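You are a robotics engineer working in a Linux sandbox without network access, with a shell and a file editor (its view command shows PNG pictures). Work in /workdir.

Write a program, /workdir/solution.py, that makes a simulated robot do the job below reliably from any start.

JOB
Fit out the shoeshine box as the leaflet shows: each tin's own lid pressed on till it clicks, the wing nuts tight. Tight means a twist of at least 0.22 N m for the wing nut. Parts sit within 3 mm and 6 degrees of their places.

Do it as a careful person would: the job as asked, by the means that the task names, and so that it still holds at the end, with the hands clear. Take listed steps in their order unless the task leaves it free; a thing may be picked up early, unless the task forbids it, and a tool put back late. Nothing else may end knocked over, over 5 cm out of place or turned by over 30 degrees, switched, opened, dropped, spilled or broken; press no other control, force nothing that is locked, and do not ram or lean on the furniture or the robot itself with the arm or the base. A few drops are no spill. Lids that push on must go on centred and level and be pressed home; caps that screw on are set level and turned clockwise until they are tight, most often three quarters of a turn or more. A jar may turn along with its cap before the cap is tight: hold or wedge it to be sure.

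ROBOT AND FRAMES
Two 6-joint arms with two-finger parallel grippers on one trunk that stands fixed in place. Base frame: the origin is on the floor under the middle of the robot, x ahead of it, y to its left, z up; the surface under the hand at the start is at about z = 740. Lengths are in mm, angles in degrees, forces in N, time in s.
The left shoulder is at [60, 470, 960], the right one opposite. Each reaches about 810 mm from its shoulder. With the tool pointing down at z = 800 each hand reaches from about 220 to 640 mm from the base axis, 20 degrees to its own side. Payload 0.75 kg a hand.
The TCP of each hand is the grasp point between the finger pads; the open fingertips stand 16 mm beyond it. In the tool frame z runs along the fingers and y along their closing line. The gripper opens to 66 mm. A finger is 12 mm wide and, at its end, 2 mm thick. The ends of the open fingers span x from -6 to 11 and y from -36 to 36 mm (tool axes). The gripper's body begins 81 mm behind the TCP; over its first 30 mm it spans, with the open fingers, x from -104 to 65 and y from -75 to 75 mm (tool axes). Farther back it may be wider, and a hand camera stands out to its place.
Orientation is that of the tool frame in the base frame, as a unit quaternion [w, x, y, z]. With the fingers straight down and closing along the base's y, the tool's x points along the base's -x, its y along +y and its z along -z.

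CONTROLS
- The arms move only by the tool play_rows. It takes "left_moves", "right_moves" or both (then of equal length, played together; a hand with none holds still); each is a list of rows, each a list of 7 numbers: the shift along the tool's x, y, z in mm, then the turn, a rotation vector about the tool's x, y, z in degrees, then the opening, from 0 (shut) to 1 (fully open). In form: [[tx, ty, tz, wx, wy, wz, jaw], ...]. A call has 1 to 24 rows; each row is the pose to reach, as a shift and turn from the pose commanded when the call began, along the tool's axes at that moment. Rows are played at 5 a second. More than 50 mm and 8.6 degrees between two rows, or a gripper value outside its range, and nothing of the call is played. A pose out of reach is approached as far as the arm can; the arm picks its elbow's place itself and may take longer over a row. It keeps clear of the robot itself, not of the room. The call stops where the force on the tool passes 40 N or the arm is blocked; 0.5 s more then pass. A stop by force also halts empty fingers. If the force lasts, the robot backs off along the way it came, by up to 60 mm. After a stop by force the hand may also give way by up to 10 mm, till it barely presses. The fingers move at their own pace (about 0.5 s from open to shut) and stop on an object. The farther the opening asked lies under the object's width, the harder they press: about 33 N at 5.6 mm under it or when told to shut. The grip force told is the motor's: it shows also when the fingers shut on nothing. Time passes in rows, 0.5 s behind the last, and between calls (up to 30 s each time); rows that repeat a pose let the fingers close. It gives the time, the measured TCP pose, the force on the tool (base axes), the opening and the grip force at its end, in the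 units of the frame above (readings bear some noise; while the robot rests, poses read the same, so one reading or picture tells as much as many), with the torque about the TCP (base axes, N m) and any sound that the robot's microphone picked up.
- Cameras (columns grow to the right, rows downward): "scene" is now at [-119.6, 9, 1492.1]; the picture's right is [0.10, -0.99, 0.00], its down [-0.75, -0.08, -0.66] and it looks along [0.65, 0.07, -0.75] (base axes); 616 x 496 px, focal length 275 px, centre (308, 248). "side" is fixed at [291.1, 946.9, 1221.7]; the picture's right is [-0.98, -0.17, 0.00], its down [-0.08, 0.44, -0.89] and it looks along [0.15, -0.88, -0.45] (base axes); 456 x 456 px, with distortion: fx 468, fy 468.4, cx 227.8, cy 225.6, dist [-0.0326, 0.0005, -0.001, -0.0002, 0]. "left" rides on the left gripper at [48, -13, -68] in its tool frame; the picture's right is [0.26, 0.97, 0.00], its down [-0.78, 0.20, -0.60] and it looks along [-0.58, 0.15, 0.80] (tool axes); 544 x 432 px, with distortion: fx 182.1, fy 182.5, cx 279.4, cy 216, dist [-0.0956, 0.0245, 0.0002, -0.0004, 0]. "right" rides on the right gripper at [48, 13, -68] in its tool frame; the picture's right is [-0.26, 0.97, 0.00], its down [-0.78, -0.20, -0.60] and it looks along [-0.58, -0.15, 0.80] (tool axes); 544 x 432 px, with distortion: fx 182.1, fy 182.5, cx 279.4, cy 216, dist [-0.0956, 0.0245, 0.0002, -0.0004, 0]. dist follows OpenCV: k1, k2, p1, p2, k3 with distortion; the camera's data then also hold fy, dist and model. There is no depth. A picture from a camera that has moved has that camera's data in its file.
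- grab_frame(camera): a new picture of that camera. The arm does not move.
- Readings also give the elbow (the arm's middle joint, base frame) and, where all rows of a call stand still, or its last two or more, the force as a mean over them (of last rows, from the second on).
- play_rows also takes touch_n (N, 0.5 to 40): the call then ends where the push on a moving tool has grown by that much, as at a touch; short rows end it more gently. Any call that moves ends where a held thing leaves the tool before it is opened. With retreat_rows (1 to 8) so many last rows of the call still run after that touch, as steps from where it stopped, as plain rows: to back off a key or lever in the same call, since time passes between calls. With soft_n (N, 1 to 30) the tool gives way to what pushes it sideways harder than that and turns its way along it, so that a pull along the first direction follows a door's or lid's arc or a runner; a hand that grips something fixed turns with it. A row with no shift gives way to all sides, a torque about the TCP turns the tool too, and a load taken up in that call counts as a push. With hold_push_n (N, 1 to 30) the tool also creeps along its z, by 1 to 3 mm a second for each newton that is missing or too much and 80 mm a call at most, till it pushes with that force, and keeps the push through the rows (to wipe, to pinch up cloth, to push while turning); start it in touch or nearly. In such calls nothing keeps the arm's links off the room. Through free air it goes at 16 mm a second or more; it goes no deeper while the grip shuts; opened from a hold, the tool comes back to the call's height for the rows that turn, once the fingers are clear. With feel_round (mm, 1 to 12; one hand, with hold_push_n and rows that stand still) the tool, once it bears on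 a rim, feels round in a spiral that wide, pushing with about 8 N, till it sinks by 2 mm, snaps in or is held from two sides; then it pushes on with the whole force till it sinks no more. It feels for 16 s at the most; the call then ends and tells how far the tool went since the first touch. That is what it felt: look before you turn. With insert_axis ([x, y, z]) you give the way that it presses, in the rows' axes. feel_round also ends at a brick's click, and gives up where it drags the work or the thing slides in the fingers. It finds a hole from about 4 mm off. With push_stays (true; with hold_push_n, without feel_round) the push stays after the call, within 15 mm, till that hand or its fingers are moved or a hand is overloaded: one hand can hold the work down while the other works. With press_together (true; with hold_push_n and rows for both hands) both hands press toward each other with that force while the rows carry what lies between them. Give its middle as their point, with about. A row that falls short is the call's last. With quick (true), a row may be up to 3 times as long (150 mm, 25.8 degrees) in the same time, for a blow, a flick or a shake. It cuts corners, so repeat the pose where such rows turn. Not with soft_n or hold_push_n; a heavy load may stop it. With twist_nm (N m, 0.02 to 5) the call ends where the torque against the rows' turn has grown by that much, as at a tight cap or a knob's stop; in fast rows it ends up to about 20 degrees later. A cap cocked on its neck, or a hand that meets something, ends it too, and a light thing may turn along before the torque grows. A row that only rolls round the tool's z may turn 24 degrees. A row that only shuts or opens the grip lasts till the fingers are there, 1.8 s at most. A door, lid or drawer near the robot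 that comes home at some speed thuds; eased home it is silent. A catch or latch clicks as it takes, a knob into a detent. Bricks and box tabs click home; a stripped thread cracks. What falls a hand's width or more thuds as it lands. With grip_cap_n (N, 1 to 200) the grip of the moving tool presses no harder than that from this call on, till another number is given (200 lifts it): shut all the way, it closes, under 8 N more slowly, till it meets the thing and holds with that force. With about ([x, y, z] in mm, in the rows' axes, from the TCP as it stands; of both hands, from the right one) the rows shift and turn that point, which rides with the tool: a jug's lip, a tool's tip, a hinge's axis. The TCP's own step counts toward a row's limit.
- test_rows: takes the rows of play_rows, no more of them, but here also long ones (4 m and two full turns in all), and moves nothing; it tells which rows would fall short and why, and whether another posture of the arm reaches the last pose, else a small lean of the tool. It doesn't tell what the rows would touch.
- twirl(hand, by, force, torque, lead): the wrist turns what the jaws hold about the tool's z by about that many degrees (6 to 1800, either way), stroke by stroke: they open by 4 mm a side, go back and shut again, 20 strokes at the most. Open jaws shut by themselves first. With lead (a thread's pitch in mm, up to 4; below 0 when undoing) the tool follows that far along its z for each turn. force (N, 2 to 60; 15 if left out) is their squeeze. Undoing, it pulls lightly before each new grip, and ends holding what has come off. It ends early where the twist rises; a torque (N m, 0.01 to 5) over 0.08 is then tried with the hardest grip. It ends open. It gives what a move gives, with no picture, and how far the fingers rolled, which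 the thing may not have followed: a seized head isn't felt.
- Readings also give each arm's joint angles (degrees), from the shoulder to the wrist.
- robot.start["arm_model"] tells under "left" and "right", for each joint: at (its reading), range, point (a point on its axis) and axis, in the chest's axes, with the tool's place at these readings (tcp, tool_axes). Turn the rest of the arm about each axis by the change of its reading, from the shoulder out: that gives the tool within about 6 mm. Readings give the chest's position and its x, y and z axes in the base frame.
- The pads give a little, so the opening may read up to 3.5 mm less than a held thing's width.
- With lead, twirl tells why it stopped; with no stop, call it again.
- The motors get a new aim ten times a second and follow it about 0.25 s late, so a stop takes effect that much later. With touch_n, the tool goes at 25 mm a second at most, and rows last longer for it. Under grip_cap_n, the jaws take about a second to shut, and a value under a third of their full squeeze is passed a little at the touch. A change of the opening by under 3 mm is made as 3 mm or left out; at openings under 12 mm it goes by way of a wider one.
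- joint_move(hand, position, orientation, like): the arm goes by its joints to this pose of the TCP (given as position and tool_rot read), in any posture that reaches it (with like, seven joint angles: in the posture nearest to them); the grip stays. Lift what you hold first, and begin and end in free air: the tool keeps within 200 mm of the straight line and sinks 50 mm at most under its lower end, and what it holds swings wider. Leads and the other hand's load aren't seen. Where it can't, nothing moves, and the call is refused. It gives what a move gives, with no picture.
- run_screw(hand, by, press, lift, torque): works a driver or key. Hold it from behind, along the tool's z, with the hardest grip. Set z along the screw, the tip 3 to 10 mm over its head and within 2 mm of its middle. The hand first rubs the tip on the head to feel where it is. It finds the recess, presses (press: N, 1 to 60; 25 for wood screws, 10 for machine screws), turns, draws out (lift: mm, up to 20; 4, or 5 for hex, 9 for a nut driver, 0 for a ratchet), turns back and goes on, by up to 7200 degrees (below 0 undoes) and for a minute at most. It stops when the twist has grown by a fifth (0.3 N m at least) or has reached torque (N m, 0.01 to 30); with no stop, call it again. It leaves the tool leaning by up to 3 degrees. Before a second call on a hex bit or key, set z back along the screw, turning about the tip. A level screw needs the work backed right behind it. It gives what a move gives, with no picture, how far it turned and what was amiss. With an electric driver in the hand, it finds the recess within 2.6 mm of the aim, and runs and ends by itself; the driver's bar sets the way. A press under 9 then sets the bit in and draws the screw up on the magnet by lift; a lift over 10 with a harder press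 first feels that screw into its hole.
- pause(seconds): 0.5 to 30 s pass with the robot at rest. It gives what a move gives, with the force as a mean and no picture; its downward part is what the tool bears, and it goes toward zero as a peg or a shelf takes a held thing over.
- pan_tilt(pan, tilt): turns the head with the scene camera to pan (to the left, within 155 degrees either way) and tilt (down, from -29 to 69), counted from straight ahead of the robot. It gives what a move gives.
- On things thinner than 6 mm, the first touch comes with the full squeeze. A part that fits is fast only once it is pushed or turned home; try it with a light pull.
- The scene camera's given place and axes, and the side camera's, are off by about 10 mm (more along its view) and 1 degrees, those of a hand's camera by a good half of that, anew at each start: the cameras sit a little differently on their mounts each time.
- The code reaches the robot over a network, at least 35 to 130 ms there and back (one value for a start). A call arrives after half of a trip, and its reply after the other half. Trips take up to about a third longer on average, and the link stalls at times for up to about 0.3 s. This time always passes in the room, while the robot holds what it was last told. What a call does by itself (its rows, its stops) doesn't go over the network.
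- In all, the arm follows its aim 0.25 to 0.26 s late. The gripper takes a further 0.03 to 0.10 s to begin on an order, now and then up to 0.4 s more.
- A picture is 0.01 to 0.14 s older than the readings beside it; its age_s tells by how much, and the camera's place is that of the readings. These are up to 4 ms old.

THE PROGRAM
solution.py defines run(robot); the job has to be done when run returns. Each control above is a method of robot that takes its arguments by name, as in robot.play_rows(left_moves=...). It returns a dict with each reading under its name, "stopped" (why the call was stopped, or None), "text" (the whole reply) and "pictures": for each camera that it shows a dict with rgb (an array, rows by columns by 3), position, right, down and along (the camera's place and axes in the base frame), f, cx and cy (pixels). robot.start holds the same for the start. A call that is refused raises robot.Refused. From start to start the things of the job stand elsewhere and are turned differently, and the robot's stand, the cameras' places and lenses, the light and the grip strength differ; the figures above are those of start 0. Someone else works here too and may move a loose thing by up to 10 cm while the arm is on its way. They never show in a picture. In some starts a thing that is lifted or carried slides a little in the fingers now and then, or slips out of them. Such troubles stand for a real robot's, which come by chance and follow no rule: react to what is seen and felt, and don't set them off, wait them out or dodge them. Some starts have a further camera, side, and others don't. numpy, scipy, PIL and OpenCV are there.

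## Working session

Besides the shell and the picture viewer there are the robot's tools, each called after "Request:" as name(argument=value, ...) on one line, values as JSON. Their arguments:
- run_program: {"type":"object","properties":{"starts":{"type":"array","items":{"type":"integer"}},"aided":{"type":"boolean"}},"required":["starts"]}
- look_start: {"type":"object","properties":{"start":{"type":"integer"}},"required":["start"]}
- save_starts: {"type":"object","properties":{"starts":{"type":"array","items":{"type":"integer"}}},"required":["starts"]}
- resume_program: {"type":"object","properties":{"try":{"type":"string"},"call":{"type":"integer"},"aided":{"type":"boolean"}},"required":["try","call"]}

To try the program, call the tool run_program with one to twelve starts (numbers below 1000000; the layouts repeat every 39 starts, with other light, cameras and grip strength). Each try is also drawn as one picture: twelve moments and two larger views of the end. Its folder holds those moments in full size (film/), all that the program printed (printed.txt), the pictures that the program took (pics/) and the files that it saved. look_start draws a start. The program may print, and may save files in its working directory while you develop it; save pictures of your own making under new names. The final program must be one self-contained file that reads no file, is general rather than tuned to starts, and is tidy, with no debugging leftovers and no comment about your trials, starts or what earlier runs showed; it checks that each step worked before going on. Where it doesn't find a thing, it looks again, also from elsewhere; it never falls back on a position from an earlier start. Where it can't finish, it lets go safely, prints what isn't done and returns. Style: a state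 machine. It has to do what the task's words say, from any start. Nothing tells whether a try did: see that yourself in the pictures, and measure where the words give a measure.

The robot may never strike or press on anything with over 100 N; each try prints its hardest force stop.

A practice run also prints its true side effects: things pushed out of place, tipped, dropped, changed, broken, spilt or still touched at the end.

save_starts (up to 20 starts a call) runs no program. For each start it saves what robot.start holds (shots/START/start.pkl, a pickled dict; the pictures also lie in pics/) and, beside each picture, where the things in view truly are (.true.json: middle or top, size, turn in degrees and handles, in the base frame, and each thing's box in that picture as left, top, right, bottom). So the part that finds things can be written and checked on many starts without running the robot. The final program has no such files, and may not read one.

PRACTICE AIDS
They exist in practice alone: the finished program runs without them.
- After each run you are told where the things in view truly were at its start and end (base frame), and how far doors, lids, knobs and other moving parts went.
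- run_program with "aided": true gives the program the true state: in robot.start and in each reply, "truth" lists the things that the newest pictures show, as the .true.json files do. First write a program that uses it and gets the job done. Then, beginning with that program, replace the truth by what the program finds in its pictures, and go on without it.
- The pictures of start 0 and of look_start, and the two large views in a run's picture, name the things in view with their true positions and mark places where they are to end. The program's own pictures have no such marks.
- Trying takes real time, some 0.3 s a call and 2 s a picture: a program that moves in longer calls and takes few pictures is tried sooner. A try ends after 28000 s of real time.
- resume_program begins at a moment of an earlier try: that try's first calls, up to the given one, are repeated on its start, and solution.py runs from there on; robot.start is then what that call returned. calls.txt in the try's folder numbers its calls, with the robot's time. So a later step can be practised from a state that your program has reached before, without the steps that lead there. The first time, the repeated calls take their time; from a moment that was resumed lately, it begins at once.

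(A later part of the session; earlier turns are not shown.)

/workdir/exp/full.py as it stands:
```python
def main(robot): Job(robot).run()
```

```bash
cd /workdir && wc -l src/*.py exp/dbg.py exp/full.py && ls
```

```text
   165 src/a_geo.py
   313 src/b_vision.py
    82 src/c_filter.py
   250 src/d_shapes.py
   208 src/d_skins.py
   347 src/e_cell.py
   208 src/f_plan.py
   154 src/g_find.py
   228 src/h_layout.py
   319 src/i_hands.py
   283 src/j_job.py
    78 src/z_dev.py
    58 exp/dbg.py
     1 exp/full.py
  2694 total
__pycache__
build.sh
dev.py
exp
pics
py
runs
shots
solution.py
src
src_bak7
src_bak8
start0
tmp
tr.sh
```

```bash
cd /workdir && cat src/i_hands.py
```

```text
# ---------------------------------------------------------------- what the hands do

PARK = {hand: pose((250, -side * 520, 1080), DOWN) for hand, side in SIDE.items()}
ENTRY = {"long": 32, "short": 32, "tin": 7, "lid": 8, "bottle": 7, "dauber": 7, "bar": 28, "nut": 12, "pad": 12}
FEEL_PUSH = {"long": 8, "short": 8, "tin": 4, "bottle": 4, "bar": 6, "nut": 3, "pad": 6}
PECKS = [(0, 0), (0, 0)] + [(r * math.cos(2.4 * k), r * math.sin(2.4 * k)) for k, r in enumerate(np.linspace(0.6, 1.6, 10))]
LID_TOP, PRESS_FORCES, NUDGE_FORCE = 10.4, (8, 16, 24, 30, 36), 5.0
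THREAD_START, TIGHT = 6.0, 0.33


class Hands:
    """The moves of the job. Each checks that it worked and raises Trouble if it did not."""

    def __init__(self, cell, planner, finder, layout):
        self.cell, self.planner, self.finder, self.layout = cell, planner, finder, layout
        self.box, self.bar = cell.first("box"), cell.first("bar")

    def park(self, but=None):
        for arm in sorted(self.cell.arms.values(), key=lambda arm: -arm.T[2, 3]):
            if arm is not but and norm(unstep(inv(PARK[arm.hand]) @ arm.read)) > 40:
                self.planner.travel(arm, arm.tool_at(joints_for(arm.hand, PARK[arm.hand])))

    def retreat(self, arm, height=45):
        """Draw a hand up and away from whatever it touches."""
        ways = (lifted(arm.T, height), lifted(arm.T, height / 2), arm.T @ pose((0, 0, -height)))
        path = next(filter(None, (arm.line(T, 8) for T in ways)), None)
        if path:
            arm.follow(path)

    @staticmethod
    def check_hold(arm, grasp):
        if not max(grasp.width - 4, 1.2) < arm.width < grasp.width + 2.5:
            raise Trouble(f"the {arm.hand} hand has no proper hold")

    def near(self, thing):
        """The large things that help to place a hand near a thing."""
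        return [t for t in (self.box, self.bar) if t is not thing and t.known and not isinstance(t.parent, Arm)
                and norm((t.T - thing.T)[:3, 3]) < 330]

    def watch(self, arm, thing):
        """Look at a thing at the box; the box has to show where it is expected."""
        if self.box not in self.cell.look(arm, self.box, *[self.bar] * (self.bar.seated and thing is not self.bar), thing)[1]:
            raise Trouble("the box is not where it was")

    @staticmethod
    def above(thing, hold, height):
        """The tool's pose over a grasp, with its fingertips so high above the thing."""
        tool = thing.T @ hold
        return lifted(tool, at(thing.T, thing.shape.points)[:, 2].max() - at(tool, PINCH)[2] + height)

    def approach(self, plan, thing):
        """Bring the open hand over a thing and look at it. Tells whether the plan's grasp still fits."""
        arm, hold, expected = plan.arm, plan.pick.twin @ plan.grasp.tool, thing.T
        self.planner.travel(arm, self.above(thing, hold, 28), plan.grasp.wide)
        view, shown = self.cell.look(arm, *self.near(thing), thing)
        if thing not in shown and not thing.parent and not self.finder.confirm(thing, view):
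            raise Trouble(f"the {thing.name} is not where it was")
        q, obstacles = arm.joints(thing.T @ hold), self.planner.obstacles(arm, [thing])
        return (norm((thing.T - expected)[:3, 3]) < 20 and q is not None
                and self.planner.clearance(arm, q, plan.grasp.wide, obstacles, 1) > 0)

    def pick(self, plan, thing):
        arm, hold = plan.arm, plan.pick.twin @ plan.grasp.tool
        arm.go(self.above(thing, hold, 9), 10)
        self.cell.look(arm, thing)
        arm.settle(self.above(thing, hold, 8), 2.0)
        arm.go(thing.T @ hold, 7)
        arm.settle(thing.T @ hold, 1.5)
        local = inv(arm.T) @ thing.T @ plan.pick.twin
        arm.grip(*[plan.grasp.width] * (plan.grasp.width > 12), SHUT)
        self.check_hold(arm, plan.grasp)
        lift, thing.seated = ENTRY[thing.kind] + 15 if thing.parent else 30, False
        thing.put(arm, local, 1, 1, 1.5, 2, 2, 1.5)
        arm.go(raised(arm.T, lift), 5)
        self.check_hold(arm, plan.grasp)
        self.cell.look(arm, thing)

    def stance_for(self, plan, thing):
        """The stance at a plan's goal for the thing as it now lies in the hand."""
        grasp = Grasp(inv(thing.local), plan.grasp.width, 0)
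        return self.planner.placing(plan.arm, thing, grasp, plan.goal, 40.0) or plan.place

    def let_go(self, plan, thing, parent):
        """Unload the arm, open the fingers as far as there is room, and draw them up."""
        arm, grasp = plan.arm, plan.grasp
        obstacles = self.planner.obstacles(arm)
        openings = np.linspace(grasp.wide, grasp.loose, 5)
        arm.grip(SHUT)
        thing.hand_to(parent, 0.5, 0.5, 1, 1, 1, 0.5)
        arm.grip(next((o for o in openings if self.planner.clearance(arm, arm.q, o, obstacles, 2) > 1.5), grasp.loose))
        self.retreat(arm, 45)

    def set_down(self, plan, thing):
        """Stand the held thing on the table or on the bar."""
        arm = plan.arm
        place = plan.goal.T @ self.stance_for(plan, thing).twin
        self.planner.travel(arm, raised(place, 30) @ inv(thing.local))
        self.check_hold(arm, plan.grasp)
        self.cell.look(arm, *self.near(thing), thing)
        arm.go(raised(place, 6) @ inv(thing.local), 6)
        self.cell.look(arm, thing)
        arm.go(raised(place, -1.5) @ inv(thing.local), 2, free=False)
        self.check_hold(arm, plan.grasp)
        self.let_go(plan, thing, None)
        thing.put(None, flat(*thing.T[:2, 3], place[2, 3], yaw_of(thing.T)), self.finder.doubt(thing))
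        self.cell.look(arm, thing)

    def hover(self, plan, thing, seat):
        """Bring the held thing just over its seat in the box, looking at both as it comes nearer."""
        arm, entry = plan.arm, ENTRY[thing.kind]

        def aim(height, swing=0):
            return self.box.T @ raised(seat, height) @ flat(0, 0, 0, swing) @ inv(thing.local)

        def room(swing):
            q = arm.joints(aim(entry + 24, swing))
            return -99 if q is None else self.planner.clearance(arm, q, arm.width, self.planner.obstacles(arm), 9, thing) - strain(q)

        swing = max((20, -20, 15, -15, 25, -25), key=room) if thing.kind == "long" else 0
        self.planner.travel(arm, aim(max(entry + 24, 45), swing))
        for height, swing in [(entry + 14, swing)] * bool(swing) + [(entry + 12, 0), (entry + 4, 0)]:
            self.check_hold(arm, plan.grasp)
            self.watch(arm, thing)
            arm.go(aim(height, swing), 5)

    def height(self, thing, seat):
        return (inv(self.box.T @ seat) @ thing.T)[2, 3]

    def sink(self, plan, thing, seat, floor):
        """Lower the held thing into its seat down to floor: straight if it goes, else feeling or pecking for it."""
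        arm, entry = plan.arm, ENTRY[thing.kind]
        for peck in PECKS[:3] if thing.kind in FEEL_PUSH else PECKS:
            def aim(height):
                return self.box.T @ shifted(seat, (*peck, height)) @ inv(thing.local)
            self.watch(arm, thing)
            arm.settle(aim(max(entry + 2.5, floor)))
            if floor > entry - 3:
                return arm.go(aim(floor), 1.5, free=False)
            for stop in sorted({max(floor, entry - 4.5), floor}, reverse=True):
                arm.go(aim(stop), 1.5 if stop > entry - 8 else 3, free=False)
                if self.height(thing, seat) > stop + 2.5:
                    break
            if self.height(thing, seat) > floor + 2.5 and thing.kind in FEEL_PUSH:
                arm.follow([arm.q] * 2, hold_push_n=FEEL_PUSH[thing.kind], feel_round=3, insert_axis=(-arm.T[2, :3]).tolist())
            self.check_hold(arm, plan.grasp)
            self.watch(arm, thing)
            if self.height(thing, seat) < floor + 3:
                return None
            arm.go(raised(arm.T, entry + 4 - self.height(thing, seat)), 3)
        raise Trouble(f"the {thing.name} does not go in")

    def insert(self, plan, thing):
        stance = self.stance_for(plan, thing)
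        seat = plan.goal.local @ stance.twin
        self.hover(plan, thing, seat)
        self.sink(plan, thing, seat, stance.drop)
        self.let_go(plan, thing, self.box)
        return seat

    def verify(self, arm, thing, seat):
        """Measure how a thing has come to lie in the box: in its seat, unless the picture speaks for a higher pose."""
        thing.put(self.box, seat, 0.8, 0.8, 0.3, 0.3, 0.3, 0.3)
        view, shown = self.cell.look(arm, self.box)
        if not shown:
            raise Trouble("the box is not where it was")
        fit = self.cell.measure(view, thing, False)
        with thing.imagined(self.box, raised(seat, 3)):
            askew = self.cell.measure(view, thing, False, [vec(4, 4, 2, 7, 7, 2 * (thing.kind not in ROUND_KINDS))])
        if askew and askew.good:
            higher = (inv(thing.T) @ view.frame().T @ askew.T)[2, 3] > -0.7
            fit = askew if not fit or askew.score > fit.score + (0.09 if higher else 0.3) else fit
        if fit and fit.good:
            self.cell.take_in(view, thing, fit)
        return bool(fit and fit.good)

    def touch(self, thing, point):
        """Set the shut fingertips of the hand that gets there best on a point of a thing. Gives that arm."""
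        stances = [(stance, arm) for arm in self.cell.arms.values() if (stance := self.planner.poke(arm, thing, point))]
        if not stances:
            raise Trouble(f"no fingertip gets at the {thing.name}")
        stance, arm = min(stances, key=lambda pair: pair[0].cost)
        tool = inv(self.box.T) @ stance.tool
        self.park(but=arm)
        self.planner.travel(arm, raised(self.box.T @ tool, 40), SHUT)
        self.cell.look(arm, self.box)
        arm.go(raised(self.box.T @ tool, 6), 7)
        arm.settle(raised(self.box.T @ tool, 4), 1.2)
        arm.go(self.box.T @ tool, 2, free=False)
        return arm

    def press(self, lid):
        """Press a lid straight down, harder and harder, till it clicks."""
        arm, known = self.touch(lid, (0, 0, LID_TOP)), len(self.cell.sounds)
        touch = arm.q
        for force in PRESS_FORCES:
            stopped = arm.follow([arm.bearing(touch, -EZ * share * force) for share in (0.85, 1, 1)], free=False)["stopped"]
            if stopped or self.cell.sounds[known:]:
                break
        if not stopped:
            arm.follow([arm.bearing(touch, -EZ * share * force) for share in (0.6, 0.2)], free=False)
        self.retreat(arm)
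        return arm

    def nudge(self, thing, way):
        """Draw a thing that hangs on a rim a little along way, with a fingertip pressed lightly on its top."""
        arm = self.touch(thing, np.r_[(thing.T[:3, :3].T @ unit(way))[:2] * 6, thing.shape.high[2]])
        path = [arm.q] * 2 + (arm.line(shifted(arm.T, way), 1.5) or [])
        arm.follow([arm.bearing(q, -EZ * NUDGE_FORCE) for q in path], free=False)
        self.retreat(arm)
        return arm

    def start_nut(self, plan, nut):
        """Set the held nut on its stud with the wrist wound back, and turn it under a light push."""
        arm = plan.arm
        seats = [plan.goal.local @ twin for twin in TWINS["tin"]]
        rolls = [(abs(SIDE[arm.hand] * q[5] + 155), k) for k, seat in enumerate(seats)
                 if (q := arm.joints(self.box.T @ seat @ inv(nut.local))) is not None]
        if not rolls:
            raise Trouble("the stud is out of reach")
        seat = seats[min(rolls)[1]]
        self.hover(plan, nut, seat)
        self.sink(plan, nut, seat, THREAD_START)
        axis = nut.local[:3, 3].tolist()
        while SIDE[arm.hand] * arm.q[5] < 100:
            rows = [[0, 0, 0, *(-nut.local[:3, 2] * 6.5 * (k + 1)), 0] for k in range(10)]
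            reply = self.cell.robot.play_rows(**{arm.hand + "_moves": rows}, about=axis, hold_push_n=3, twist_nm=0.3)
            before = arm.q[5]
            arm.arrived(reply)
            if reply["stopped"] or abs(arm.q[5] - before) < 30:
                break
        self.check_hold(arm, plan.grasp)
        height = self.height(nut, seat)
        self.let_go(plan, nut, self.box)
        nut.put(self.box, flat(*seat[:2, 3], seat[2, 3] + height, yaw_of(nut.local)), 0.3, 0.3, 1, 0.5, 0.5, 3)
        self.watch(arm, nut)

    def straddle(self, arm, nut):
        """The tool's pose with a finger on either side of a nut's hub, between its wings, the wrist wound back."""
        axis = flat(*nut.T[:3, 3], yaw_of(nut.T))
        tools = [axis @ pose((0, 0, 22), rz(yaw) @ DOWN) @ pose((-1, 0, 0)) for yaw in (-20, 160)]
        rolls = [(abs(SIDE[arm.hand] * q[5] + 60), k) for k, T in enumerate(tools) if (q := arm.joints(T)) is not None]
        if not rolls:
            raise Trouble("the stud is out of reach")
        return tools[min(rolls)[1]]

    def screw(self, nut):
        """Run a started nut down by its wings, half a turn a stroke, and tighten it."""
        arm = min(self.cell.arms.values(), key=lambda arm: reach(arm, nut.T[:3, 3]))
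        self.planner.travel(arm, raised(self.straddle(arm, nut), 24), 50)
        idle = []
        for _ in range(16):
            self.watch(arm, nut)
            tool = self.straddle(arm, nut)
            turn_back = SIDE[arm.hand] * (arm.joints(tool)[5] - arm.q[5])
            if abs(turn_back) > 20:
                arm.roll(turn_back, 20)
            arm.settle(tool, 0.8)
            arm.grip(20)
            begin = arm.q[5]
            reply = arm.roll(min(215, 160 - SIDE[arm.hand] * begin), 10, free=False, twist_nm=0.15)
            tight = bool(reply["stopped"]) and self.tighten(arm, float(np.median(idle or [0.12])))
            idle += [] if reply["stopped"] else [arm.twist]
            turned = SIDE[arm.hand] * (arm.q[5] - begin)
            nut.local = nut.local @ flat(0, 0, -turned / 430, min(0, 35 - turned))
            nut.loosen(0, 0, 0.3, 0, 0, 8)
            arm.roll(-8, 8, free=False)
            arm.grip(50)
            if tight:
                self.retreat(arm, 35)
                return self.watch(arm, nut)
            arm.roll(8 - turned, 20)
        raise Trouble("the nut does not tighten")

    def tighten(self, arm, idle):
        """Turn on in small steps till the twist is well above that of the wrist alone."""
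        for _ in range(30):
            if abs(arm.twist) >= abs(idle) + TIGHT:
                return True
            if SIDE[arm.hand] * arm.q[5] > 165:
                break
            arm.arrived(self.cell.robot.play_rows(**{arm.hand + "_moves": [[0, 0, 0, 0, 0, 2, arm.opening / FULL_OPENING]]}))
        return False

    def pinch_stud(self, arm, x, lean):
        def tool(height):
            return raised(self.layout.stud_tool(arm, self.box.T, x, lean), height)
        self.planner.travel(arm, tool(40), 30)
        self.cell.look(arm, self.box)
        arm.go(tool(22), 8)
        self.cell.look(arm, self.box)
        arm.go(tool(0), 6)
        arm.settle(tool(0), 1.0)
        arm.grip(SHUT)
        self.check_hold(arm, STUD_GRASP)

    def haul(self, haul):
        """Take the box by its two studs and set it down at its new place."""
        (near, near_x), (far, far_x) = haul.near, haul.far
        leans = self.layout.stud_leans(near, near_x, haul.pull + self.layout.carry(haul.pull[-1], haul.goal))
        self.pinch_stud(near, near_x, leans[0])
        if len(haul.pull) > 1:
            near.follow(self.layout.stud_path(near, near_x, haul.pull, leans), free=False)
            self.box.put(None, haul.pull[-1], 4, 6, 3, 1, 1.5, 2)
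            self.check_hold(near, STUD_GRASP)
            self.cell.look(None, self.box)
            self.cell.look(near, self.box)
        poses = [self.box.T] + self.layout.carry(self.box.T, haul.goal)
        far_leans = self.layout.stud_leans(far, far_x, poses)
        self.pinch_stud(far, far_x, far_leans[0])
        leans = self.layout.stud_leans(near, near_x, poses, [leans[len(haul.pull) - 1]])
        self.cell.play({near: (self.layout.stud_path(near, near_x, poses, leans), SHUT),
                        far: (self.layout.stud_path(far, far_x, poses, far_leans), SHUT)}, False)
        self.box.put(None, haul.goal, 4, 4, FLAT, FLAT, FLAT, 1.5)
        self.cell.play({arm: ([arm.q], 30) for arm in (near, far)}, False)
        for arm in (near, far):
            self.retreat(arm, 40)
            self.cell.look(arm, self.box)
```

```bash
cd /workdir && cat src/j_job.py
```

```text
# ---------------------------------------------------------------- the job

COLOURS = ("black", "brown", "neutral")
THINGS = [("leaflet", "leaflet", None), ("box", "box", None), ("footrest bar", "bar", None), ("foot pad", "pad", None),
          ("pad's rest", "rest", None), ("rack", "rack", None), ("long divider", "long", None),
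          *[("short divider", "short", None)] * 2, *[(f"{c}-capped bottle", "bottle", c) for c in ("blue", "red")],
          *[(f"{c} {kind}", kind, c) for c in COLOURS for kind in ("tin", "lid")],
          *[("dauber", "dauber", None)] * 2, *[("wing nut", "nut", None)] * 2]
LEAFLET = [("long", None, flat(0, 0, DECK_Z)),
           *[("short", None, flat(x, 0, DECK_Z, 90)) for x in (-CROSS_X, CROSS_X)],
           *[(kind, colour, flat(x, -ROW_Y, z)) for kind, z in (("tin", POCKET_Z), ("lid", POCKET_Z + 14))
             for colour, x in zip(COLOURS, (-POCKET_X, 0, POCKET_X))],
           ("bottle", "blue", flat(-POCKET_X, ROW_Y, POCKET_Z)),
           *[("dauber", None, flat(x, ROW_Y, POCKET_Z)) for x in (-DAUBER_X, DAUBER_X)],
           ("bottle", "red", flat(POCKET_X, ROW_Y, POCKET_Z)),
           ("bar", None, flat(0, 0, GABLE_Z)),
           *[("nut", None, flat(x, 0, GABLE_Z + BAR_HEIGHT)) for x in (-STUD_X, STUD_X)],
           ("pad", None, flat(0, 0, GABLE_Z + BAR_HEIGHT - PEG_LENGTH))]
DROPS = {"tin": range(0, 19, 2), "lid": range(8, 19, 2), "pad": (0, 3, 6)}
LAST_GRASPS = {"nut": pinches((0, 0, 4), 16.5, 14, most=0)}
MOST_TROUBLES = 4


class State(enum.Enum):
    SURVEY = enum.auto()
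    LOOK_OVER = enum.auto()
    SEARCH = enum.auto()
    PLAN = enum.auto()
    MOVE_BOX = enum.auto()
    APPROACH = enum.auto()
    PICK = enum.auto()
    SET_DOWN = enum.auto()
    INSERT = enum.auto()
    CHECK = enum.auto()
    NUDGE = enum.auto()
    PRESS = enum.auto()
    SCREW = enum.auto()
    RECOVER = enum.auto()
    FINISH = enum.auto()
    DONE = enum.auto()


class Task:
    """One part's place in the box, and how far the work on it has come."""

    def __init__(self, box, kind, colour, seat):
        self.kind, self.colour, self.seat = kind, colour, seat
        self.goal = Goal(box, seat, DROPS.get(kind, (0,)), LAST_GRASPS.get(kind))
        self.thing, self.done, self.troubles, self.nudges, self.presses, self.first_sound = None, False, 0, 0, 0, 0

    def suits(self, thing):
        return (thing.kind, thing.colour) == (self.kind, self.colour)


class Job:
    """The state machine: each state is the method of its name, which gives the next state."""

    def __init__(self, robot):
        self.cell = Cell(robot)
        self.planner, self.finder = Planner(self.cell), Finder(self.cell)
        self.things = [self.cell.add(*entry) for entry in THINGS]
        self.layout, self.box = Layout(self.cell, self.planner), self.cell.first("box")
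        self.hands = Hands(self.cell, self.planner, self.finder, self.layout)
        self.tasks = [Task(self.box, *entry) for entry in LEAFLET]
        self.state, self.box_place, self.haul = State.SURVEY, None, None
        self.thing, self.leg, self.origin, self.tries = None, None, None, 0

    @property
    def task(self):
        return next((task for task in self.tasks if not task.done), self.tasks[-1])

    def run(self):
        while self.state is not State.DONE:
            self.state = self.advance()

    def advance(self):
        try:
            return getattr(self, self.state.name.lower())()
        except (Trouble, self.cell.robot.Refused) as trouble:
            print(f"{self.state.name}: {trouble}")
            self.task.troubles += 1
            if self.state is State.FINISH:
                return State.DONE
            return State.RECOVER if self.task.troubles <= MOST_TROUBLES + 3 else State.FINISH

    def survey(self):
        """Clear the head's view, find the large things, and look at all the table with both hands."""
        paths = {arm: self.planner.sweep(arm, arm.q, arm.joints(PARK[arm.hand])) for arm in self.cell.arms.values()}
        length = max(map(len, paths.values()))
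        self.cell.play({arm: (path + path[-1:] * (length - len(path)), FULL_OPENING) for arm, path in paths.items()})
        self.cell.robot.pan_tilt(pan=0, tilt=48)
        views = [self.cell.picture()]
        self.finder.find_landmarks(views[0])
        for arm in self.cell.arms.values():
            for T in vantages(arm):
                arm.follow(self.planner.sweep(arm, arm.q, arm.joints(T)))
                views.append(self.cell.picture(arm))
                self.finder.calibrate(views[-1])
            arm.follow(self.planner.sweep(arm, arm.q, paths[arm][-1]))
        self.finder.find_all(self.things, views)
        return State.PLAN

    def look_over(self):
        self.hands.park()
        self.finder.refresh()
        return State.PLAN

    def search(self):
        """Look for what is missing with both hands, from other places each time."""
        views = []
        for arm in self.cell.arms.values():
            for T in vantages(arm, 1.0):
                with contextlib.suppress(Trouble):
                    self.planner.travel(arm, T, FULL_OPENING)
                    views.append(self.cell.picture(arm))
                    self.finder.calibrate(views[-1])
            self.hands.park()
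        self.finder.find_all([t for t in self.things if t.local is None], views + [self.cell.picture()])
        if not self.box.known or not (self.task.thing or self.spares()):
            raise Trouble("a part is missing")
        return State.PLAN

    def spares(self):
        return [t for t in self.things if t.known and not t.seated and self.task.suits(t)]

    def plan(self):
        """Decide what is to be moved next, and how."""
        if self.leg and self.leg.arm.held:
            return self.plan_held()
        if self.task.done or self.task.troubles > MOST_TROUBLES:
            return State.FINISH
        if not self.box.known or not (self.task.thing or self.spares()):
            return State.SEARCH
        if not self.box_is_set:
            return self.plan_box()
        if self.task.thing:
            return State.CHECK
        self.thing = min(self.spares(), key=lambda thing: norm((thing.T - self.task.goal.T)[:3, 3]) + 500 * (not thing.parent))
        if self.task.kind == "lid":
            tin = next(task.thing for task in self.tasks if (task.kind, task.colour) == ("tin", self.task.colour))
            self.task.goal.local = flat(*(tin.local[:2, 3] + 0.4 * (self.task.seat - tin.local)[:2, 3]), self.task.seat[2, 3])
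        self.leg = self.layout.route(self.thing, self.task.goal)
        if self.leg is None:
            raise Trouble(f"there is no way to bring the {self.thing.name}")
        return State.APPROACH

    @property
    def box_is_set(self):
        return (self.box.known and self.box_place is not None
                and norm(unstep(inv(self.box_place) @ self.box.T) * vec(1, 1, 1, 3, 3, 3)) < 25)

    def plan_held(self):
        """A part that is still in a hand gets a second try; after that it is put down and taken anew."""
        if self.tries < 2 and self.box_is_set and self.leg.goal.parent:
            return State.INSERT
        self.leg = self.layout.put_away(self.leg.arm, self.thing, self.leg.grasp, self.origin) or self.leg
        return State.INSERT if self.leg.goal.parent else State.SET_DOWN

    def plan_box(self):
        """Choose where the box is to stand; whatever is in its way is moved first."""
        for landing in self.layout.landings()[:6]:
            if norm(landing.T - self.box.T) > 0:
                self.haul = self.layout.haul(landing.T)
            pull = self.haul.pull if norm(landing.T - self.box.T) > 0 else [self.box.T]
            blockers = landing.blockers + [t for t in self.layout.touched(pull[1:], 5) if t.kind in GRASPS]
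            if blockers:
                self.thing = min(blockers, key=lambda thing: thing.kind == "bar")
                self.leg = self.layout.aside(self.thing, [self.box.T, landing.T] + pull[-1:] * (self.thing.kind != "bar"))
                if self.leg:
                    return State.APPROACH
            elif norm(landing.T - self.box.T) > 0:
                return State.MOVE_BOX
            else:
                self.box_place = self.box.T
                if self.box.T[1, 0] > 0 and not self.tasks[0].done:
                    self.tasks[1:3] = sorted(self.tasks[1:3], key=lambda task: -task.goal.T[1, 3])
                return State.PLAN
        raise Trouble("there is no room for the box")

    def move_box(self):
        self.hands.haul(self.haul)
        return State.LOOK_OVER

    def approach(self):
        if self.hands.approach(self.leg, self.thing):
            return State.PICK
        self.task.troubles += 0.5
        self.hands.retreat(self.leg.arm)
        return State.PLAN

    def pick(self):
        self.origin, self.tries = Goal(self.thing.parent, self.thing.local), 0
        self.hands.pick(self.leg, self.thing)
        return State.INSERT if self.leg.goal.parent else State.SET_DOWN

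    def set_down(self):
        self.hands.set_down(self.leg, self.thing)
        return State.LOOK_OVER

    def insert(self):
        self.tries += 1
        self.task.first_sound = len(self.cell.sounds)
        if self.thing.kind == "nut":
            self.hands.start_nut(self.leg, self.thing)
        elif not self.hands.verify(self.leg.arm, self.thing, self.hands.insert(self.leg, self.thing)):
            print("not verified")
        if self.leg.goal is not self.task.goal:
            return State.LOOK_OVER
        self.task.thing, self.thing.seated = self.thing, True
        return State.CHECK

    def misfit(self, task):
        """How far a task's part is from its seat: sideways, in height, and tilted."""
        off = inv(task.seat) @ task.thing.local
        return norm(off[:2, 3]), off[2, 3], tilt_of(off)

    @property
    def clicked(self):
        return any("snap" in sound for sound in self.cell.sounds[self.task.first_sound:])

    def check(self):
        """See that the part sits in its place, and go on to fasten it if it is a lid or a nut."""
        task = self.task
        if task.kind == "nut":
            return State.SCREW
        aside, high, tilt = self.misfit(task)
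        if aside > 3 or high > 2.5 + (task.kind == "lid") or tilt > 4.5:
            if task.kind in ("tin", "lid") and aside < 12 and task.nudges < 4:
                return State.NUDGE
            task.thing.seated, task.thing = False, None
            raise Trouble(f"the {self.thing.name} does not sit right")
        if task.kind == "lid" and not self.clicked:
            if task.presses < 2:
                return State.PRESS
            print(f"no click was heard from the {task.thing.name}")
        task.done = True
        return State.LOOK_OVER

    def nudge(self):
        """A lid that hangs on its tin's rim has to go toward its high side; a tin has to go toward its pocket."""
        task, thing = self.task, self.task.thing
        task.nudges += 1
        way = (task.goal.T - thing.T)[:3, 3] * vec(1, 1, 0)
        if task.kind == "lid" and norm(way) < 6:
            way = unit(thing.T[:3, 2] * vec(1, 1, 0)) * (4 if self.clicked or task.nudges == 3 else -4)
        arm = self.hands.nudge(thing, way + 2 * unit(way))
        self.hands.verify(arm, thing, task.goal.local)
        return State.CHECK

    def press(self):
        self.task.presses += 1
        self.hands.verify(self.hands.press(self.task.thing), self.task.thing, self.task.goal.local)
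        return State.CHECK

    def screw(self):
        self.hands.screw(self.task.thing)
        self.task.done = True
        return State.LOOK_OVER

    def recover(self):
        """Draw the hands back. A part that has left the fingers has to be looked for."""
        for arm in self.cell.arms.values():
            held = arm.held
            if held and arm.width < max(self.leg.grasp.width - 6, 1.2):
                held.local, held.parent = None, None
            if arm.T[2, 3] < TABLE_Z + 220:
                if not arm.held:
                    arm.grip(min(FULL_OPENING, arm.width + 8))
                self.hands.retreat(arm)
        return State.LOOK_OVER

    def finish(self):
        for task in self.tasks:
            if not task.done:
                print("not done:", task.colour or "", task.kind)
        self.hands.park()
        return State.DONE


def run(robot):
    Job(robot).run()
```

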